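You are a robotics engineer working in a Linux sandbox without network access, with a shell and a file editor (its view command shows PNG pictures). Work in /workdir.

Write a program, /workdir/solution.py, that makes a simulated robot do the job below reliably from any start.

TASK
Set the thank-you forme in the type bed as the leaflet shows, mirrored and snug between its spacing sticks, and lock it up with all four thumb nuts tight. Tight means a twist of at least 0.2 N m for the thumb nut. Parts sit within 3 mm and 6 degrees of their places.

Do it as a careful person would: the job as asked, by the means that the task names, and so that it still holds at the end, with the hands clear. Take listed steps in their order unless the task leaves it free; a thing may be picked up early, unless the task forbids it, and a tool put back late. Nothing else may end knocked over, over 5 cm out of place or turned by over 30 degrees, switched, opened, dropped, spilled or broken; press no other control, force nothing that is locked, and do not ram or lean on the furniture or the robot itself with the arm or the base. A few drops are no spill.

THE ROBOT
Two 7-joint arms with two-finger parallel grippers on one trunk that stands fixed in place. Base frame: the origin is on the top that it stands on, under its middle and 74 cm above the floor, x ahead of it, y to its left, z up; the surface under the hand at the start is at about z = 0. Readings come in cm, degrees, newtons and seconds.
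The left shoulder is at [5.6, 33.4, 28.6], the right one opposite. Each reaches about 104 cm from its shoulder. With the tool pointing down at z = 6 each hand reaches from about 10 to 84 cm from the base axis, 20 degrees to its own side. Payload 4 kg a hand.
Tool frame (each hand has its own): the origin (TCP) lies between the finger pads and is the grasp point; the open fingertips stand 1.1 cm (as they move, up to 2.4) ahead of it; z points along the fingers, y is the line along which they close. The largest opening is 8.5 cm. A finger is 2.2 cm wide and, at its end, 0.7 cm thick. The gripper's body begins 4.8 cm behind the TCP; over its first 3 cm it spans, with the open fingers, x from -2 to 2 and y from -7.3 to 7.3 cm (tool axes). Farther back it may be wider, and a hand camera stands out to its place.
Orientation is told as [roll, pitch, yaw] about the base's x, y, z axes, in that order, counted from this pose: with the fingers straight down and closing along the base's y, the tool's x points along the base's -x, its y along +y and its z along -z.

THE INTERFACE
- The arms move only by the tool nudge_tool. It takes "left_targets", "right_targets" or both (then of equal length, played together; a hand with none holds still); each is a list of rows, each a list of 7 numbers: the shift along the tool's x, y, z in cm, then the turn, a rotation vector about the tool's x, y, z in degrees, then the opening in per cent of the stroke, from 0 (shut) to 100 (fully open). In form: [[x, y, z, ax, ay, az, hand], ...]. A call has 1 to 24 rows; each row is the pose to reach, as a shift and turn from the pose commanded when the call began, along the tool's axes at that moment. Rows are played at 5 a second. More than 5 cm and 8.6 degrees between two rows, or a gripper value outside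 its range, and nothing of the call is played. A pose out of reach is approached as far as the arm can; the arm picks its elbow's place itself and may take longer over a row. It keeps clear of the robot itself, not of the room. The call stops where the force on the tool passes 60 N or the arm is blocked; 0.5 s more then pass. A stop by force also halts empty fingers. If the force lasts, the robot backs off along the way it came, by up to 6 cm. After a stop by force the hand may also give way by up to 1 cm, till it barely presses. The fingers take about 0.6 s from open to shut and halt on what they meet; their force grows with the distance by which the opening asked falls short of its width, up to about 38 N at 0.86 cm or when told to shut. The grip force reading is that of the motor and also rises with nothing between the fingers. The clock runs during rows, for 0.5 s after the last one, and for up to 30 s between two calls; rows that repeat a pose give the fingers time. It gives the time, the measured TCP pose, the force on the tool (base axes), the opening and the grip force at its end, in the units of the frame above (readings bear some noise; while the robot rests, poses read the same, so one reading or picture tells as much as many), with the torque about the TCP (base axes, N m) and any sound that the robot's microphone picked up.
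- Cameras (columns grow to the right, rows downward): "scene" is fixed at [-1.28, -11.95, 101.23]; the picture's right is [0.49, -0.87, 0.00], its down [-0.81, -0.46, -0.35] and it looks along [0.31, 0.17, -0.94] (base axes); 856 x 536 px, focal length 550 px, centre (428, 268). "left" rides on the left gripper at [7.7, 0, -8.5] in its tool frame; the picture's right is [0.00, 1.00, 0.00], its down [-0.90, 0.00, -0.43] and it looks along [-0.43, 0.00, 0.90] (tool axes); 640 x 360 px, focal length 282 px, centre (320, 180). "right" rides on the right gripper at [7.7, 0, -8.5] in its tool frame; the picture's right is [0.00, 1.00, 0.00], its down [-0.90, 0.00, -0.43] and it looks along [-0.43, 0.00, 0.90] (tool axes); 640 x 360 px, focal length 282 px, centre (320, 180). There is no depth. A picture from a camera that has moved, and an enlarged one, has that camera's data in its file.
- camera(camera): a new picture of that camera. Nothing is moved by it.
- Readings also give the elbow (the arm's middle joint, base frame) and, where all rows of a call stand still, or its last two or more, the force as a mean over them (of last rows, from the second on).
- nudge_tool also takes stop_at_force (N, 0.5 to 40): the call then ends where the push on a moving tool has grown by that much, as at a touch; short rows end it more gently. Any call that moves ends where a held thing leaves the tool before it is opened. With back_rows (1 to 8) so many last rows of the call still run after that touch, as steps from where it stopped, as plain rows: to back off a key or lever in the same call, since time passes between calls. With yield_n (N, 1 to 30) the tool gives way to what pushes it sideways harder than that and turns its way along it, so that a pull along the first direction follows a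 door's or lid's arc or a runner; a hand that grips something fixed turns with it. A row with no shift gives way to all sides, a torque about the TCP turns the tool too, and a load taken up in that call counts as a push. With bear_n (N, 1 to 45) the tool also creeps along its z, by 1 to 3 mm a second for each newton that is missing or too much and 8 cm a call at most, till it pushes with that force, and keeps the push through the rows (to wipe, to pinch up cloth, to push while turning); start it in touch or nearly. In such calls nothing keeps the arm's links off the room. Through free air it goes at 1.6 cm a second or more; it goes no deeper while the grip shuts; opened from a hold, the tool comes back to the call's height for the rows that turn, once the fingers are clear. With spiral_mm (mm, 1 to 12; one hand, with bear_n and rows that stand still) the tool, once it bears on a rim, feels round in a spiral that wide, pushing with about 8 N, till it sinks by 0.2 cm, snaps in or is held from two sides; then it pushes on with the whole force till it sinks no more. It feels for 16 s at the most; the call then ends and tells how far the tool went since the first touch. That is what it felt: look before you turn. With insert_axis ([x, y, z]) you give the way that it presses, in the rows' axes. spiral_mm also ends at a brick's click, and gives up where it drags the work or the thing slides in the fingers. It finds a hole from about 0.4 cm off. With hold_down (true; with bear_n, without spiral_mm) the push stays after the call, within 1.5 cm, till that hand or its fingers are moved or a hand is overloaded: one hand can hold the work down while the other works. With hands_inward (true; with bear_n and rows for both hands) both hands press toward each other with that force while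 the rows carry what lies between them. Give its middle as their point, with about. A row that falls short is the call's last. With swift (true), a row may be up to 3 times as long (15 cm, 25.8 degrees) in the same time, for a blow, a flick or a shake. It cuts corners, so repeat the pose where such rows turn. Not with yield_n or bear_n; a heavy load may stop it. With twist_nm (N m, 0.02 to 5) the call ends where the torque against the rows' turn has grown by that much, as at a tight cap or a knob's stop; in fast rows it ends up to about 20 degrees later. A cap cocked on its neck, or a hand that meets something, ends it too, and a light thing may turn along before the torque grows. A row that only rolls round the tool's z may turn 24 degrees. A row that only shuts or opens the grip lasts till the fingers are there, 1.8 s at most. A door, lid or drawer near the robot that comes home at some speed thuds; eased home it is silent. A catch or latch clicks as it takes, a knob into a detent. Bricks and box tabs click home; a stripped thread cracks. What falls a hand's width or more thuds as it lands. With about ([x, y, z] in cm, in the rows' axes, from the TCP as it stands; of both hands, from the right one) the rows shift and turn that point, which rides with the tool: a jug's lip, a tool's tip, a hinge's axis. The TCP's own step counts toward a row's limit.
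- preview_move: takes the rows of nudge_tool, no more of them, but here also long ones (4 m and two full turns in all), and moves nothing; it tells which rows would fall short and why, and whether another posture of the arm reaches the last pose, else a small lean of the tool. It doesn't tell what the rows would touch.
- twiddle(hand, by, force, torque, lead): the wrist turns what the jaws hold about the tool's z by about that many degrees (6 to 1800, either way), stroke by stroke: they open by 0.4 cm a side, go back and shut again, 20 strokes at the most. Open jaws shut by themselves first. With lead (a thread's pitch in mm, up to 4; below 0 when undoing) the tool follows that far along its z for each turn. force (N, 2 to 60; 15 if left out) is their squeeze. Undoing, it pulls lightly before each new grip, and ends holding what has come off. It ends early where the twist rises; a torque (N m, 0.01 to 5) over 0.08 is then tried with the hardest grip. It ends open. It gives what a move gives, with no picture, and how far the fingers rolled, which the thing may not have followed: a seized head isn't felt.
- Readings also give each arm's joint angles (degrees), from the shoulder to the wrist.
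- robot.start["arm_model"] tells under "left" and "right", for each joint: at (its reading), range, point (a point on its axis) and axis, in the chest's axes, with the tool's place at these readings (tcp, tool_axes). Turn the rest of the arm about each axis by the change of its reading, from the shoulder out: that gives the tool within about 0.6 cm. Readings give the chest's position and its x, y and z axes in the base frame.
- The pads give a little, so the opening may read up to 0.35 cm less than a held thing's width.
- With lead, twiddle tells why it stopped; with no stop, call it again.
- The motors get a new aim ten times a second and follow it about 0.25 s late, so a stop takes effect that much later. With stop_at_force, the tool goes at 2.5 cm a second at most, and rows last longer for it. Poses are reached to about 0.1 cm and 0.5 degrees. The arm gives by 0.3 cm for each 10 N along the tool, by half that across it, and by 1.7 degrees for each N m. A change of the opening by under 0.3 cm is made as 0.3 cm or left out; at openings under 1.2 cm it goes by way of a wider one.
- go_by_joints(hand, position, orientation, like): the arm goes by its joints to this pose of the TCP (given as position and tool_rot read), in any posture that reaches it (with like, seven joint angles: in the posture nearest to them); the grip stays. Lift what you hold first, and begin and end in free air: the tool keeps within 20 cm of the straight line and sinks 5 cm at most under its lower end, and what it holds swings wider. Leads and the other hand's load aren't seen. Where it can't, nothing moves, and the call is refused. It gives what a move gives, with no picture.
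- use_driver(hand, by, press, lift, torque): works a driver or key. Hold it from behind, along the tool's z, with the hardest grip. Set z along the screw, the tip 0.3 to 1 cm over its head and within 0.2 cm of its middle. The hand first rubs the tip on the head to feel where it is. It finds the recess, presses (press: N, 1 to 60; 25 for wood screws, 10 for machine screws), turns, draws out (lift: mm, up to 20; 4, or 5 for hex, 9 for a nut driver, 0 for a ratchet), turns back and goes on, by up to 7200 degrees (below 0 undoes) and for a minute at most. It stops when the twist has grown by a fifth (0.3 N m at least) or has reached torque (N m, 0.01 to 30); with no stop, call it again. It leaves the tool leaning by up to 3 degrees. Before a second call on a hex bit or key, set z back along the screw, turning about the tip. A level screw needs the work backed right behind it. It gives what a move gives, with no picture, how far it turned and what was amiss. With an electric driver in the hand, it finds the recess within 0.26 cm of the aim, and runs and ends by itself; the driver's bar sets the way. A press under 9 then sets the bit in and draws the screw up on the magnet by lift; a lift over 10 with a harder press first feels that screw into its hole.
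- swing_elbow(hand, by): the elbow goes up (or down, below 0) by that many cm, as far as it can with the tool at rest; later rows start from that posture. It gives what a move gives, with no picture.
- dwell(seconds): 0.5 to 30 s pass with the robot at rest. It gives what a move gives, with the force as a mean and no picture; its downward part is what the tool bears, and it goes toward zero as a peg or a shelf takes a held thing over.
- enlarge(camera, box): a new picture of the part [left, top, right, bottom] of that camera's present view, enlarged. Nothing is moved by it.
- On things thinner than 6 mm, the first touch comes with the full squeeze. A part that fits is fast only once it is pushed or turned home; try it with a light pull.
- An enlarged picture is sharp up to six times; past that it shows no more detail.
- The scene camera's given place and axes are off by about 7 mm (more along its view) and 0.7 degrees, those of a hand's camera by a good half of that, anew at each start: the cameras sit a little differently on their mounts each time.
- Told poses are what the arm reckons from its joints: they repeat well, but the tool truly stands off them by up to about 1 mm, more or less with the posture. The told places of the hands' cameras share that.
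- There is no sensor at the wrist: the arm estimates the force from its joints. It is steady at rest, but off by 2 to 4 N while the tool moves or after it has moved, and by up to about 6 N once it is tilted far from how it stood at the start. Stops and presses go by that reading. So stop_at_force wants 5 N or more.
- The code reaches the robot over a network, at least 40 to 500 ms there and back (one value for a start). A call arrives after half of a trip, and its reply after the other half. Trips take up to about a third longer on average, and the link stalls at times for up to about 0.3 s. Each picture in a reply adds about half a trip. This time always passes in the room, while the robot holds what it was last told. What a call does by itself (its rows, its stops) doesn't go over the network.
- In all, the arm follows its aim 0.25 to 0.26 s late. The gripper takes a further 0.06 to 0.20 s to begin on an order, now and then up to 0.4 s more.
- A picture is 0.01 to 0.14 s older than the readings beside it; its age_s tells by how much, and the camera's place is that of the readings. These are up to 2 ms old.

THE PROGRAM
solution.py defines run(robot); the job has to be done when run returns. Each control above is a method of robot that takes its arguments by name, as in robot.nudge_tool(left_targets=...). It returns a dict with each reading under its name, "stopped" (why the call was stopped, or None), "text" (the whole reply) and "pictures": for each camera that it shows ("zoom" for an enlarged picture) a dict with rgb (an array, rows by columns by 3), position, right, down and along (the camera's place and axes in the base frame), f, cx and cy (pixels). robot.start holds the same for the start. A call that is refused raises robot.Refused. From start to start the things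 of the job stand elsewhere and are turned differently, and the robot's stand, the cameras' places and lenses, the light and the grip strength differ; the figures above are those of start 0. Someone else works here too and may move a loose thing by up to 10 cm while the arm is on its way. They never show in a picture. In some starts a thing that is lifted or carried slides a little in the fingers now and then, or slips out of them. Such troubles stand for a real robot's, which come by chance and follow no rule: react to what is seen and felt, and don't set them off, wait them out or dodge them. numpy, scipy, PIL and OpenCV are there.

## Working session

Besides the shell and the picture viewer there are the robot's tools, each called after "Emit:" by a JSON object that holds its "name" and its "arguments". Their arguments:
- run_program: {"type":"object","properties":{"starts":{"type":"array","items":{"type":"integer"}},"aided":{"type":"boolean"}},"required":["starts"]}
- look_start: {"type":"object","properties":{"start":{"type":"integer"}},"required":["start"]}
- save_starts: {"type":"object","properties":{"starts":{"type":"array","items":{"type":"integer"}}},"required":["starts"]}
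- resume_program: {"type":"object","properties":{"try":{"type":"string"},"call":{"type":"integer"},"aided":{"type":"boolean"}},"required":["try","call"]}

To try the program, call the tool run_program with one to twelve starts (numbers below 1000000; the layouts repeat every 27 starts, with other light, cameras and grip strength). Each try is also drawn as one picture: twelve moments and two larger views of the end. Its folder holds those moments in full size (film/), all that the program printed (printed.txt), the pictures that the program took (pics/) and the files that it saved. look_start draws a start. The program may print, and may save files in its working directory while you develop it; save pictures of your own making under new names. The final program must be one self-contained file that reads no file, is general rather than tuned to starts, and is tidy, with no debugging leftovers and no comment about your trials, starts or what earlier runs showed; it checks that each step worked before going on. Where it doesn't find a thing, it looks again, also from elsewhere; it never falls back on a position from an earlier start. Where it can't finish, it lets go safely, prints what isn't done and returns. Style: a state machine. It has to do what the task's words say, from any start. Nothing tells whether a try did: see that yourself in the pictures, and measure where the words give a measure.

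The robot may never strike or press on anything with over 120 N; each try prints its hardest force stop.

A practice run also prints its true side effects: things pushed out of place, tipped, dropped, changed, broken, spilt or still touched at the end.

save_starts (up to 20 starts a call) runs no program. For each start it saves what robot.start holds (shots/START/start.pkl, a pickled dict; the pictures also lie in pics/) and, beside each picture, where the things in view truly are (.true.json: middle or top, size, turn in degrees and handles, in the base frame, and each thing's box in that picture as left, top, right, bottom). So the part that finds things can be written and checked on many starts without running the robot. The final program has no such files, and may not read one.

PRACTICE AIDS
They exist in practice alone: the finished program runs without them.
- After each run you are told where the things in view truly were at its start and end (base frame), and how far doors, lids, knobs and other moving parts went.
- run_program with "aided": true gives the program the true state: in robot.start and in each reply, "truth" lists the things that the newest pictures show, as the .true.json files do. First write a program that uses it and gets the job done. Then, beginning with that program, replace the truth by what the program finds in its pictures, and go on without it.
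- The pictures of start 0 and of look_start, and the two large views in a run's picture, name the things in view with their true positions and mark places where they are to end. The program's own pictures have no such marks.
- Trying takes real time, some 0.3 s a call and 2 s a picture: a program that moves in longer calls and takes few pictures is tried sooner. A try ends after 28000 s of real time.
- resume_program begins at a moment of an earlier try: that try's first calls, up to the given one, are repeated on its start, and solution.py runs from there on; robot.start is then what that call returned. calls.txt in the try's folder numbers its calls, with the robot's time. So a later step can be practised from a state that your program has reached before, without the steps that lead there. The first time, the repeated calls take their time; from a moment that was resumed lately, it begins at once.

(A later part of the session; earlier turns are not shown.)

```bash
cd /workdir/dev; ls; wc -l p*.py; cat mk.sh; cat ed.py; cat p1_model.py
```

```text
cal0.npy
core.py
core_old.py
cs.py
cs2.py
dry.py
dry.sh
e.py
e1.py
e2.py
e3.py
e4.py
ed.py
ex.py
exv.py
hooks.py
hooks_run.py
hooks_survey.py
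lay.pkl
lay.py
lib0.py
m1.py
m2.py
m3.py
mc1.py
mc2.py
mc3.py
meas.py
mk.sh
mkinj.py
mont.py
old12
old13
old14
p1_model.py
p2_vision.py
p3_arm.py
p4_job.py
rl.py
sil13.pkl
sl.sh
slides.py
sm.py
t1.py
t10.py
t11.py
t12.py
t13.py
t2.py
t3.py
t4.py
t5.py
t6.py
t7.py
t8.py
t9.py
why.py
x1.py
x2.py
x3.py
x4.py
x5.py
x_inj.py
  338 p1_model.py
  369 p2_vision.py
  294 p3_arm.py
  852 p4_job.py
 1853 total
cd /workdir/dev; cat p1_model.py p2_vision.py p3_arm.py p4_job.py > core.py
if [ "$1" = final ]; then cp core.py ../solution.py; else cat core.py hooks.py hooks_run.py $@ > ../solution.py; fi
python3 -c "import ast;ast.parse(open('/workdir/solution.py').read())"
def rep(f,a,b,n=1):
    s=open(f).read(); assert s.count(a)>=1,('missing',a[:60]); assert n!=1 or s.count(a)==1,('many',a[:60]); open(f,'w').write(s.replace(a,b))
def between(f,a,b,new):
    s=open(f).read(); i=s.index(a); j=s.index(b,i+1) if b else len(s); open(f,'w').write(s[:i]+new+s[j:])
M,V,A,J='p1_model.py','p2_vision.py','p3_arm.py','p4_job.py'
"""Sets the thank-you forme in the type bed and locks it up.

The hand cameras are calibrated on the bed. The parts are then found by colour and glyph and
put in one by one in the leaflet's order. Lengths are in cm, angles in degrees, and poses are
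4 x 4 matrices. The bed's frame lies on the table under the inner corner of its two fences,
with x along the lines of type and y from the head of the forme to its foot.
"""
import re
from contextlib import suppress
from dataclasses import dataclass, field
from itertools import chain, islice, product

import cv2
import numpy as np
from numpy.linalg import inv, norm
from scipy.ndimage import gaussian_filter1d
from scipy.spatial.transform import Rotation


class Trouble(Exception):
    """A step did not go as planned."""


# ---------------------------------------------------------------- poses

def shift(x=0.0, y=0.0, z=0.0):
    pose = np.eye(4)
    pose[:3, 3] = x, y, z
    return pose


def turn(x=0.0, y=0.0, z=0.0):
    pose = np.eye(4)
    pose[:3, :3] = cv2.Rodrigues(np.radians([float(x), float(y), float(z)]))[0]
    return pose


def motion(six):
    return shift(*six[:3]) @ turn(*six[3:6])


def moved(pose, six):
    """The pose shifted, and turned about its own origin, along the base's axes."""
    return shift(*pose[:3, 3]) @ motion(six) @ shift(*-pose[:3, 3]) @ pose


def raised(pose, height):
    return shift(z=height) @ pose


def between(a, b):
    """The shift and rotation vector from pose a to pose b, in a's axes."""
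    step = inv(a) @ b
    return np.r_[step[:3, 3], Rotation.from_matrix(step[:3, :3]).as_rotvec(degrees=True)]


def apply(pose, points):
    return np.asarray(points, float) @ pose[:3, :3].T + pose[:3, 3]


def unit(vector):
    return vector / (norm(vector) + 1e-12)


def heading(vector):
    return np.degrees(np.arctan2(vector[1], vector[0]))


def wrap(angle):
    return (angle + 180) % 360 - 180


def apart(a, b):
    """The level distance between two poses."""
    return norm(a[:2, 3] - b[:2, 3])


def box_distance(points, pose, size):
    """Signed distances of points from a box."""
    out = np.abs(apply(inv(pose), points)) - np.asarray(size) / 2
    return norm(np.maximum(out, 0), axis=-1) + np.minimum(out.max(axis=-1), 0)


def levels(points, boxes):
    """The top of the highest upright box under each point, or else the table."""
    top = np.zeros(np.shape(points)[:-1])
    for pose, size in boxes:
        over = np.all(np.abs(apply(inv(pose), points)[..., :2]) < np.divide(size[:2], 2) - 0.15, axis=-1)
        top = np.maximum(top, over * (pose[2, 3] + size[2] / 2))
    return top


# ---------------------------------------------------------------- the parts

PLATE_Z, FENCE_Z, STUD_Z, CASE_Z = 1.0, 2.19, 3.5, 0.5
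BED_X, BED_Y, FENCE = 18.6, 16.085, 1.385
BED_MIDDLE = np.array([(BED_X - FENCE) / 2, (BED_Y - FENCE) / 2, PLATE_Z])
STUDS = [(16.81, 2.1), (16.81, 8.5), (9.71, 14.26), (3.31, 14.26)]
BAR_HOLES = [(-3.2, 1.2), (3.2, 1.2)]
SORT_DEPTH, SORT_HEIGHT, RELIEF = 3.4, 2.3, 0.3
NUT_RIM = 0.27        # the middle of a nut's knurled rim, over the middle of the nut
LINES = [["T", "H", "A", "N", "K"], ["heart", "Y", "O", "U", "heart"]]

# Each sort's width, and its glyph's outline and counter as x,y pairs in tenths of a millimetre.
GLYPHS = {
    "T": (2.3, "-99,-149 99,-149 99,-60 56,-60 56,-91 38,-91 38,89 55,89 55,149 -55,149 -55,89 "
               "-38,89 -38,-91 -56,-91 -56,-60 -99,-60"),
    "H": (2.8, "-123,-149 -8,-149 -8,-89 -23,-89 -23,-27 23,-27 23,-89 8,-89 8,-149 123,-149 "
               "123,-89 108,-89 108,89 123,89 123,149 8,149 8,89 23,89 23,23 -23,23 -23,89 -8,89 "
               "-8,149 -123,149 -123,89 -108,89 -108,-89 -123,-89"),
    "A": (2.7, "-54,-149 55,-149 106,89 119,89 119,149 1,149 1,89 19,89 14,53 -31,53 -36,89 "
               "-17,89 -17,149 -119,149 -119,89 -106,89|-9,-66 -24,13 7,13"),
    "N": (2.5, "-108,-149 -24,-149 43,12 43,-89 32,-89 32,-149 108,-149 108,-89 95,-89 95,149 "
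               "31,149 -43,-30 -43,89 -32,89 -32,149 -108,149 -108,89 -96,89 -96,-89 -108,-89"),
    "K": (2.6, "-113,-149 -7,-149 -7,-89 -20,-89 -20,-32 25,-89 9,-89 9,-149 113,-149 113,-89 "
               "99,-89 51,-32 101,89 113,89 113,149 39,149 -7,28 -20,45 -20,89 -7,89 -7,149 "
               "-113,149 -113,89 -99,89 -99,-89 -113,-89"),
    "Y": (2.95, "-131,-149 2,-149 2,-89 -9,-89 14,-32 36,-89 26,-89 26,-149 131,-149 131,-89 "
                "117,-89 49,46 49,89 66,89 66,149 -65,149 -65,89 -48,89 -48,46 -118,-89 -131,-89"),
    "O": (2.4, "0,-150 32,-145 60,-131 82,-104 96,-68 103,-24 103,24 96,68 82,104 60,131 32,145 "
               "0,150 -32,145 -60,131 -82,104 -96,68 -103,24 -103,-24 -96,-68 -82,-104 -60,-131 "
               "-32,-145|0,-85 -14,-79 -20,-62 -20,62 -14,79 0,85 14,79 20,62 20,-62 14,-79"),
    "U": (3.25, "-146,-149 -3,-149 -3,-89 -18,-89 -18,68 -10,82 6,86 22,82 30,68 30,-89 14,-89 "
                "14,-149 146,-149 146,-89 127,-89 126,56 114,97 94,123 57,142 0,149 -50,143 "
                "-90,125 -113,97 -126,56 -127,-89 -146,-89"),
    "E": (2.2, "-93,-149 92,-149 92,-37 33,-37 33,-92 -3,-92 -3,-24 22,-24 22,17 -3,17 -3,87 "
               "33,87 33,28 92,28 92,149 -93,149 -93,89 -80,89 -80,-89 -93,-89"),
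    "R": (3.05, "-136,-149 47,-149 78,-141 104,-121 119,-89 120,-48 109,-15 80,10 106,21 118,49 "
                "119,89 135,89 135,149 26,149 23,38 11,24 -19,20 -19,89 3,89 3,149 -136,149 "
                "-136,89 -119,89 -119,-89 -136,-89|-20,-91 -20,-24 8,-24 22,-36 22,-80 10,-91"),
    "heart": (2.15, "0,-66 19,-87 42,-95 65,-89 83,-73 92,-44 89,-22 78,-1 17,64 0,96 -17,64 "
                    "-78,-1 -89,-22 -92,-44 -83,-73 -65,-89 -42,-95 -19,-87"),
}

# Weights on log R, G, B whose sum falls on leaving a surface of that colour.
RED, BLUE, BRASS = (1, -1, 0), (-1, 0, 1), (0, 1, -1)
WOOD, DARK, STEEL = (-0.3, 1.6, -1), (0, -1, 0), (-1, 0, 1)


def rectangle(x, y):
    return np.array([(-x, -y), (x, -y), (x, y), (-x, y)]) / 2


def circle(radius, centre=(0, 0), corners=20):
    angles = np.arange(corners) * 2 * np.pi / corners
    return np.c_[np.cos(angles), np.sin(angles)] * radius / np.cos(np.pi / corners) + centre


def edge(a, b, face, other_face, outward, contrast, pitch):
    """Sample rows of an edge that shows when just one of its two faces is toward the camera."""
    a, b = np.array(a, float), np.array(b, float)
    count = max(1, round(norm(b - a) / pitch))
    return [(a + (b - a) * (k + 0.5) / count, (b - a) / norm(b - a), face, other_face, outward,
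             contrast) for k in range(count)]


def walls(outline):
    """The ends and the outward normal of each side of an anticlockwise outline."""
    return [(a, b, np.array([b[1] - a[1], a[0] - b[0], 0]) / norm(b - a))
            for a, b in zip(outline, np.roll(outline, -1, axis=0))]


def prism(outline, low, high, contrast, pitch, uprights=True):
    """The edges that can make up the silhouette of an extruded outline."""
    up = np.array([0, 0, 1.0])
    rows, sides = [], walls(outline)
    for k, (a, b, wall) in enumerate(sides):
        rows += edge((*a, high), (*b, high), up, wall, wall + up, contrast, pitch)
        rows += edge((*a, low), (*b, low), -up, wall, wall - up, contrast, pitch)
        if uprights:
            before = sides[k - 1][2]
            rows += edge((*a, low), (*a, high), before, wall, before + wall, contrast, pitch)
    return rows


def hole(centre, radius, z):
    return [row for a, b, wall in walls(circle(radius, centre))
            for row in edge((*a, z), (*b, z), (0, 0, z), (0, 0, 0), wall, (-1, 0, 0), 1)]


def solid(outline, low, high):
    return np.array([(*corner, z) for corner in outline for z in (low, high)])


@dataclass(eq=False)
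class Shape:
    """A kind of part, with the edges to fit in pictures and the convex pieces of its own colour."""
    name: str
    kind: str
    size: np.ndarray
    edges: np.ndarray
    solids: tuple = ()
    glyph: tuple = ()

    def __post_init__(self):
        self.size, self.edges = np.array(self.size, float), np.array(self.edges, float)
        self.corners = np.array(list(product((-0.5, 0.5), repeat=3))) * self.size
        self.solids = self.solids or (self.corners,)
        lattice = np.array(list(product(*(np.linspace(-side / 2, side / 2, 2 + int(side)) for side in self.size))))
        self.body = np.vstack(self.solids) if self.kind == "nut" else lattice
        self.boxes = [self.size - (0, 0, 2 * RELIEF), self.size - (0.3, 0.4, 0)] if self.glyph else [self.size]


def sort_shape(name):
    width, text = GLYPHS[name]
    glyph = tuple(np.array([pair.split(",") for pair in ring.split()], float) / 100
                  for ring in text.split("|"))
    top = SORT_HEIGHT / 2
    block = rectangle(width, SORT_DEPTH), -top, top - RELIEF
    rows = prism(*block, WOOD, 0.25)
    for ring in glyph:
        rows += prism(ring, top - RELIEF, top, RED if name == "heart" else DARK, 0.15, False)
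    return Shape(name, "sort", (width, SORT_DEPTH, SORT_HEIGHT), rows, (solid(*block),), glyph)


def bed_shape():
    size = np.array([BED_X + FENCE, BED_Y + FENCE, 2 * PLATE_Z])
    rows = []
    for a, b, wall in walls(rectangle(*size[:2]) + BED_MIDDLE[:2]):
        z = FENCE_Z if wall.sum() < 0 else PLATE_Z
        rows += edge((*a, z), (*b, z), (0, 0, 1), (0, 0, 0), wall, STEEL, 0.4)
    return Shape("bed", "bed", size, rows)


BED = bed_shape()
SORTS = {name: sort_shape(name) for name in GLYPHS}
STICK = Shape("spacing stick", "stick", (13, 1.2, 1.4),
              prism(rectangle(13, 1.2), -0.7, 0.7, BLUE, 0.15))
BAR = Shape("lock bar", "bar", (10.4, 5, 1.3),
            prism(rectangle(10.4, 5), -0.65, 0.65, RED, 0.3)
            + [row for centre in BAR_HOLES for row in hole(centre, 0.33, 0.65)])
NUT = Shape("thumb nut", "nut", (2.5, 2.5, 1.6),
            prism(circle(1.265, corners=48), -0.26, 0.78, BRASS, 0.3) + hole((0, 0), 0.283, 0.8),
            (solid(circle(1.25), -0.26, 0.8), solid(circle(0.69), -0.8, -0.26)))
CASE = Shape("type case", "case", (26.4, 23.4, 2 * CASE_Z), prism(rectangle(26.4, 23.4), 0, 1.3, RED, 0.6))

# The leaflet leans back on its stand. The middles of its pictures are given from the middle of its foot.
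LEAFLET_SIZE, LEAFLET_LEAN = (42, 29.7), 30
LEAFLET_PICTURES = [*product((-15, -5, 5, 15), [0], (13, 21.8)), (-10, 0, 4.8), (10, 0, 4.8)]

# The bed's fences, studs and plate and the case's floor and rim, as boxes: pose, size.
BED_BOXES = [(shift(BED_MIDDLE[0], -FENCE / 2), (BED.size[0], FENCE, 2 * FENCE_Z)),
             (shift(-FENCE / 2, BED_MIDDLE[1]), (FENCE, BED.size[1], 2 * FENCE_Z)),
             *((shift(*stud), (0.6, 0.6, 2 * STUD_Z)) for stud in STUDS),
             (shift(*BED_MIDDLE[:2]), BED.size)]
CASE_BOXES = [(shift(), CASE.size), *((shift(x), (0.6, 23.4, 2.8)) for x in (-12.9, 12.9)),
              *((shift(0, y), (26.4, 0.6, 2.8)) for y in (-11.4, 11.4))]


@dataclass(eq=False)
class Thing:
    shape: Shape
    pose: np.ndarray
    quality: float = 0.0

    @property
    def foot(self):
        """The level of its lowest point."""
        return apply(self.pose, self.shape.body)[:, 2].min()

    @property
    def upright(self):
        return self.pose[2, 2] > 0.999

    def surroundings(self):
        return apply(self.pose, self.shape.corners * (1 + 1.6 / self.shape.size))


@dataclass(eq=False)
class Slot:
    """A part's place in the bed's frame."""
    label: str
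    shape: Shape
    pose: np.ndarray
    filled: bool = False
    tight: bool = False
    doubted: bool = False
    tries: int = 0
    failed_grips: list = field(default_factory=list)

    @property
    def done(self):
        return self.filled and (self.tight or self.shape is not NUT)


def leaflet_slots():
    """The places of all parts, in the order of the leaflet's steps."""
    slots, y = [], 0.0
    for number, line in enumerate(LINES + [[]], 1):
        slots.append(Slot(f"spacing stick {number}", STICK,
                          shift(*(STICK.size / 2 + (0, y, PLATE_Z)))))
        x, y = 0.0, y + STICK.size[1]
        for name in line:
            shape = SORTS[name]
            slots.append(Slot(f"{name} in line {number}", shape,
                              shift(*(shape.size / 2 + (x, y, PLATE_Z)))))
            x += shape.size[0]
        y += SORT_DEPTH
    for label, studs, yaw in (("side", STUDS[:2], -90), ("foot", STUDS[2:], 0)):
        over_studs = shift(*np.mean(studs, axis=0), PLATE_Z + BAR.size[2] / 2)
        slots.append(Slot(f"{label} lock bar", BAR,
                          over_studs @ turn(z=yaw) @ shift(y=-BAR_HOLES[0][1])))
    for number, stud in enumerate(STUDS, 1):
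        slots.append(Slot(f"thumb nut {number}", NUT,
                          shift(*stud, PLATE_Z + BAR.size[2] + NUT.size[2] / 2)))
    return slots


# ---------------------------------------------------------------- the hand

DOWN = turn(y=180)
CAMERA = shift(7.7, 0, -8.5) @ turn(y=-25.5) @ turn(z=90)
PICTURE, FOCAL = np.array([640, 360]), 282
STROKE = 8.5


def fingertip(gap):
    """How far the fingertips stand ahead of the TCP at this opening."""
    return np.sqrt(5.75 ** 2 - (gap / 2 - 0.55) ** 2) - 3.32


def finger_hulls(gap):
    """Corner points of the convex pieces of both fingers, in the tool's frame."""
    y, z = gap / 2, fingertip(gap)
    pieces = [[(1.1, y, z), (1.1, y + 0.75, z), (1.1, y, z - 3.8), (1.1, y + 0.75, z - 3.8)],
              [(0.8, y + 0.7, z - 1.6), (1.4, y, z - 3.8), (1.4, y + 2.6, z - 3.8)],
              [(2, y, z - 3.8), (2, y + 2.8, z - 3.8), (2, 0, -6), (2, 7.3, -6)]]
    return [np.array([(front * x, side * y, z) for x, y, z in piece for front in (-1, 1)])
            for piece in pieces for side in (-1, 1)]



def finger_points(gap):
    """Points on the outsides of both fingers, which thicken toward the hand, in the tool's frame."""
    return [(x, side * (gap / 2 + out), fingertip(gap) - up)
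            for x in np.linspace(-1.2, 1.2, 6) for side in (-1, 1)
            for out, up in [(0, 0)] + [(0.72 + 0.45 * up, up) for up in np.arange(0, 3.1, 0.25)]]
```

```bash
cd /workdir/dev; cat p3_arm.py
```

```text
# ---------------------------------------------------------------- moving

SHOULDER_Z = 28.6
SHOULDERS = {"left": np.array([6, 33, SHOULDER_Z]), "right": np.array([6, -33, SHOULDER_Z])}
UPPER_ARM, FOREARM, HAND = 42.1, 31.4, 31.0
WRIST_REACH = (25.8, 71.8)
ROLL_LIMIT = 164
REST_HEIGHT = 13
TOUCH = 10            # newtons; well above the error of the force reading

# Balls that cover the hand, in the tool's frame: x, y, z, radius.
HAND_BALLS = np.array([(0, 0, 0, 1.5), (0, 3.2, -2.5, 2.2), (0, -3.2, -2.5, 2.2),
                       (0, 4.8, -6.3, 2.5), (0, -4.8, -6.3, 2.5), (0, 0, -9, 4), (0, 0, -15, 4.7),
                       (0, 0, -22, 4.7), (0, 0, -30, 6), (8, 0, -9.5, 3.2),
                       (5.5, 2.5, -17, 3), (5.5, -2.5, -17, 3)])
# The robot's mast, its foot, its bracket and the arms' columns: pose, size, rounding.
ROBOT_BOXES = [(shift(), (0, 0, 200), 3), (shift(), (0, 0, 8), 5.3), (shift(-1.5, 0, 9), (18, 5.5, 3), 0),
               *((shift(*shoulder[:2]), (0, 0, 60), 5.5) for shoulder in SHOULDERS.values())]
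WALL_Y = -36          # in the bed's frame


def links(stance):
    """The upper arm, forearm and hand as vectors in the arm's upright plane, with the elbow up.

    A stance is a pose as the arm sees it: the wrist's bearing and level distance from the shoulder,
    the TCP's height, the outward and sideways parts of the tool's axis, and the last joint's roll."""
    _, radius, z, outward, sideways, _ = stance
    hand = HAND * np.array([outward, sideways, -np.sqrt(max(0, 1 - outward ** 2 - sideways ** 2))])
    wrist = np.array([radius, 0, z - hand[2] - SHOULDER_Z])
    bend = (UPPER_ARM ** 2 + wrist @ wrist - FOREARM ** 2) / (2 * UPPER_ARM * norm(wrist))
    rise = np.arccos(min(bend, 1)) + np.arctan2(wrist[2], radius)
    upper = UPPER_ARM * np.array([np.cos(rise), 0, np.sin(rise)])
    return upper, wrist - upper, hand


def wrist_bend(stance):
    """The sine of the angle by which the hand hangs below the forearm's line."""
    _, fore, hand = links(stance)
    return (hand[0] * fore[2] - hand[2] * fore[0]) / (HAND * FOREARM)


def rows_needed(a, b, step):
    way = between(a, b)
    return max(norm(way[:3]) / step, norm(way[3:]) / 7.3)


class Rig:
    """The robot with its newest readings."""

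    def __init__(self, robot):
        self.robot = robot
        self.readings = robot.start
        self.obstacles = list(ROBOT_BOXES)
        self.arms = [Arm(self, "left"), Arm(self, "right")]

    def learn_room(self, bed, leaflet, share_seen):
        """Adds the leaflet's stand, wider if little of it was seen, and the wall behind it to the obstacles."""
        width, height = np.add(LEAFLET_SIZE, (2 if share_seen > 0.6 else 40, 1))
        self.obstacles = ROBOT_BOXES + [(bed @ leaflet @ shift(0, -20, height / 2), (width, 40, height), 0.5),
                                        (bed @ shift(0, WALL_Y - 50), (400, 100, 400), 0)]
        for arm in self.arms:
            arm.reserve_rest()

    def call(self, control, **arguments):
        try:
            reply = getattr(self.robot, control)(**arguments)
        except self.robot.Refused as refusal:
            raise Trouble(f"{control} was refused: {refusal}") from refusal
        if "left_position" in reply:
            self.readings = reply
        return reply


class Arm:
    def __init__(self, rig, name):
        self.rig, self.name = rig, name
        self.shoulder = SHOULDERS[name]
        self.side = np.sign(self.shoulder[1])
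        self.opening = STROKE
        self.parked = False
        self.rest = []
        self.load = np.empty((0, 3))
        self.mount_error = np.eye(4)
        self.table_colour = None

    def reading(self, name):
        return np.array(self.rig.readings[f"{self.name}_{name}"], float)

    @property
    def other(self):
        return next(arm for arm in self.rig.arms if arm is not self)

    @property
    def gap(self):
        return float(self.reading("finger_gap"))

    @property
    def pose(self):
        roll, pitch, yaw = self.reading("tool_rot")
        return shift(*self.reading("position")) @ turn(z=yaw) @ turn(y=pitch) @ turn(x=roll) @ DOWN

    def tool(self, stance):
        """The tool's pose in a stance."""
        upper, fore, hand = links(stance)
        hinge = np.cross(unit(hand), unit(fore)) - (0, 0.3, 0)
        front = unit(np.cross(hinge, hand))
        pose = shift(*(upper + fore + hand))
        pose[:3, :3] = np.transpose([front, np.cross(unit(hand), front), unit(hand)])
        return shift(*self.shoulder) @ turn(z=stance[0]) @ pose @ turn(z=-stance[5])

    def stance(self, tool):
        wrist = tool[:3, 3] - HAND * tool[:3, 2] - self.shoulder
        axis = apply(turn(z=-heading(wrist)), tool[:3, 2])
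        stance = np.array([heading(wrist), norm(wrist[:2]), tool[2, 3], *axis[:2], 0])
        stance[5] = -heading(tool[:3, 0] @ self.tool(stance)[:3, :3])
        return stance

    @property
    def roll(self):
        return -self.side * self.reading("joint angles")[6]

    def clearance(self, tool):
        """The least distance of the hand, its load and the arm from the robot, the leaflet and the wall."""
        centres = apply(tool, np.vstack([HAND_BALLS[:, :3], self.load]))
        radii = np.r_[HAND_BALLS[:, 3], [0.5] * len(self.load)]
        gaps = [box_distance(centres, pose, size) - rounding - radii
                for pose, size, rounding in self.rig.obstacles + self.other.rest]
        arm = np.linspace(self.shoulder, tool[:3, 3] - HAND * tool[:3, 2], 12)
        from_mast = norm(arm[:, :2], axis=1) - 7.5 - 2 * np.sin(np.linspace(0, np.pi, 12))
        return min(np.min(gaps), from_mast.min())

    def reaches(self, tool, margin=0.5):
        """Whether the arm can take this pose, well off its limits and its singular postures."""
        wrist = tool[:3, 3] - HAND * tool[:3, 2] - self.shoulder
        if tool[2, 2] > -0.35 or not WRIST_REACH[0] < norm(wrist) < WRIST_REACH[1]:
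            return False
        stance = self.stance(tool)
        upper, fore, hand = map(unit, links(stance))
        return (-97 < self.side * stance[0] < 115 and abs(stance[5]) < ROLL_LIMIT
                and upper[0] > 0.12 and hand @ fore > -0.3
                and wrist_bend(stance) > 0.5 + 0.4 * hand[2] and self.clearance(tool) > margin)

    def strain(self, tool):
        """A cost for a pose that grows toward the arm's limits and toward obstacles."""
        stance = self.stance(tool)
        return (abs(stance[5]) ** 3 / 4e5 + 30 * max(0, 0.4 - wrist_bend(stance))
                + 3 * max(0, 11 - links(stance)[0][0]) + 6 * max(0, 3.5 - self.clearance(tool)))

    @property
    def holding(self):
        return self.opening == 0 and self.gap > 0.7

    def rows(self, poses):
        here = self.pose
        return {f"{self.name}_targets": [[*between(here, pose).tolist(), 100 * self.opening / STROKE]
                                         for pose in poses]}

    def play(self, poses, **options):
        """Runs through the poses and comes to rest. Returns why it stopped early, or None."""
        for first in range(0, len(poses), 22):
            part = poses[first:first + 22]
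            reply = self.rig.call("nudge_tool", **self.rows(part + part[-1:] * 2), **options)
            if "left the tool" in (reply["stopped"] or ""):
                raise Trouble("the part has slipped out of the fingers")
            if reply["stopped"]:
                return reply["stopped"]
        return None

    def line(self, *goals, step=2.0, **options):
        """Goes straight to each goal in turn. Returns why it stopped early, or None."""
        poses = [self.pose]
        for goal in goals:
            start, count = poses[-1], int(rows_needed(poses[-1], goal, step)) + 1
            poses += [start @ motion(between(start, goal) * (k + 1) / count) for k in range(count)]
        return self.play(poses[1:], **options)

    def feel(self, *goals, step=0.4):
        """Goes straight toward each goal in turn, and tells whether a touch ended the move."""
        return bool(self.line(*goals, step=step, stop_at_force=TOUCH))

    def feel_round(self):
        """Bears down lightly and feels round in a spiral until the held part sinks."""
        self.rig.call("nudge_tool", **self.rows([self.pose] * 3), bear_n=6, spiral_mm=4)

    def set_fingers(self, opening):
        opening = float(np.clip(opening, 0, STROKE))
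        if opening != self.opening:
            self.opening, self.load = opening, np.empty((0, 3))
            self.play([self.pose])

    def sweep(self, start, goal, step):
        """The poses from one stance to another, a row apart."""
        probes = [self.tool(stance) for stance in np.linspace(start, goal, 13)]
        count = 12 * max(rows_needed(a, b, step) for a, b in zip(probes, probes[1:]))
        return (self.tool(stance) for stance in np.linspace(start, goal, int(count) + 2)[1:])

    def route(self, goal):
        """Stances that lead clear of everything to a pose: straight, or else by short detours."""
        def needed(pose):
            return min(1.5, *(clearance - 0.4 + 0.1 * norm(pose[:3, 3] - end[:3, 3]) for end, clearance in ends))

        def clear(a, b):
            return all(self.clearance(pose) > needed(pose) for pose in self.sweep(a, b, 2))

        def detour(via):
            return sum(norm((via - end) * (0.7, 1, 1, 30, 30, 0.15)) for end in (start, finish))

        ends = [(end, self.clearance(end)) for end in (self.pose, goal)]
        start, finish = self.stance(self.pose), self.stance(goal)
        start[5] = self.roll + wrap(start[5] - self.roll)
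        if clear(start, finish):
            return [start, finish]
        heights = np.unique(np.ceil([start[2], finish[2], start[2] + 8, REST_HEIGHT]) // 2 * 2 + 1)
        grid = np.array(list(product(range(-100, 101, 10), (29, 37, 45, 55), heights, [0], [0],
                                     range(-160, 161, 40))))
        vias = (via for via in [start + (0, 0, 6, 0, 0, 0)] + sorted(grid, key=detour)
                if links(via)[0][0] > 8 and self.reaches(self.tool(via), needed(self.tool(via)) + 1))
        outward, inward = [[start]], [[finish]]
        for via in islice(vias, 300):
            there = next((way + [via] for way in outward[:2] + outward[:1:-1][:3] if clear(way[-1], via)), None)
            onward = next(([via] + way for way in inward[:2] + inward[:1:-1][:3] if clear(way[0], via)), None)
            if there and onward:
                return there + onward[1:]
            outward += [there] if there else []
            inward += [onward] if onward else []
        raise Trouble("there is no clear way for the arm")

    def travel(self, goal, step=4.5):
        """Goes through free air to the goal, with the other arm out of the way."""
        if not self.other.parked:
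            self.other.park()
        self.parked = False
        self.fly(goal, step)
        error = between(self.pose, goal)
        if norm(error[:3]) > 0.6 or norm(error[3:]) > 3:
            self.fly(goal, step)
            if apart(self.pose, goal) > 0.6 or norm(between(self.pose, goal)[3:]) > 3:
                raise Trouble("the arm fell short")

    def fly(self, goal, step=4.5):
        way = self.route(goal)
        poses = [pose for a, b in zip(way, way[1:]) for pose in self.sweep(a, b, step)]
        for part in np.array_split(poses, 1 + len(poses) // 14):
            stopped = self.play(list(part))
            if stopped:
                raise Trouble(stopped)
            self.raise_elbow()

    def raise_elbow(self):
        """Brings the elbow back over the line from shoulder to wrist if it has drifted off."""
        elbow = self.reading("elbow")
        inward = -self.side * apply(turn(z=-self.stance(self.pose)[0]), elbow - self.shoulder)[1]
        if not -10 < inward < np.clip(norm(elbow[:2]) - 10, 2, 10):
            self.rig.call("swing_elbow", hand=self.name, by=30)

    def rest_pose(self):
        """The pose in which the arm is folded up and swung as far to its own side as there is room."""
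        rolls, found = sorted((-110, 0, 110), key=lambda roll: abs(roll - self.roll)), []
        for bearing in range(-50, 71, 10):
            poses = [self.tool((self.side * bearing, 29, REST_HEIGHT, 0, 0, roll)) for roll in rolls]
            free = [pose for pose in poses if self.reaches(pose, 1.5)]
            if found and not free:
                break
            found = free
        return found[0] if found else self.pose

    def reserve_rest(self):
        """Marks the room that the arm takes when it is parked, for the other arm to keep out of."""
        bearing = self.stance(self.rest_pose())[0]
        self.rest = [(shift(*self.shoulder) @ turn(z=bearing) @ shift(16), (32, 0, 100), 7)]

    def park(self):
        self.fly(self.rest_pose())
        self.parked = True

    def look(self, points=None):
        """Takes a picture, enlarged to the given points if there are any."""
        if points is None:
            picture = self.rig.call("camera", camera=self.name)["pictures"][self.name]
        else:
            local = apply(inv(self.pose @ CAMERA @ self.mount_error), points)
            pixels = np.clip(PICTURE / 2 + FOCAL * local[:, :2] / np.maximum(local[:, 2:], 1), 0, PICTURE)
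            half = PICTURE / 2 * np.clip(((np.ptp(pixels, axis=0) + 24) / PICTURE).max(), 0.2, 1)
            centre = np.clip((pixels.min(0) + pixels.max(0)) / 2, half, PICTURE - half)
            box = np.round(np.r_[centre - half, centre + half]).astype(int).tolist()
            picture = self.rig.call("enlarge", camera=self.name, box=box)["pictures"]["zoom"]
        view = View(picture, self.gap, self.mount_error, self.table_colour)
        if view.table_colour is None:
            colours = view.log_colour[view.clear > 0]
            view.table_colour = np.median(colours[colours[:, 1] > np.median(colours[:, 1])]
                                          @ (np.eye(3) - [[0], [1], [0]]), axis=0)
        return view
```

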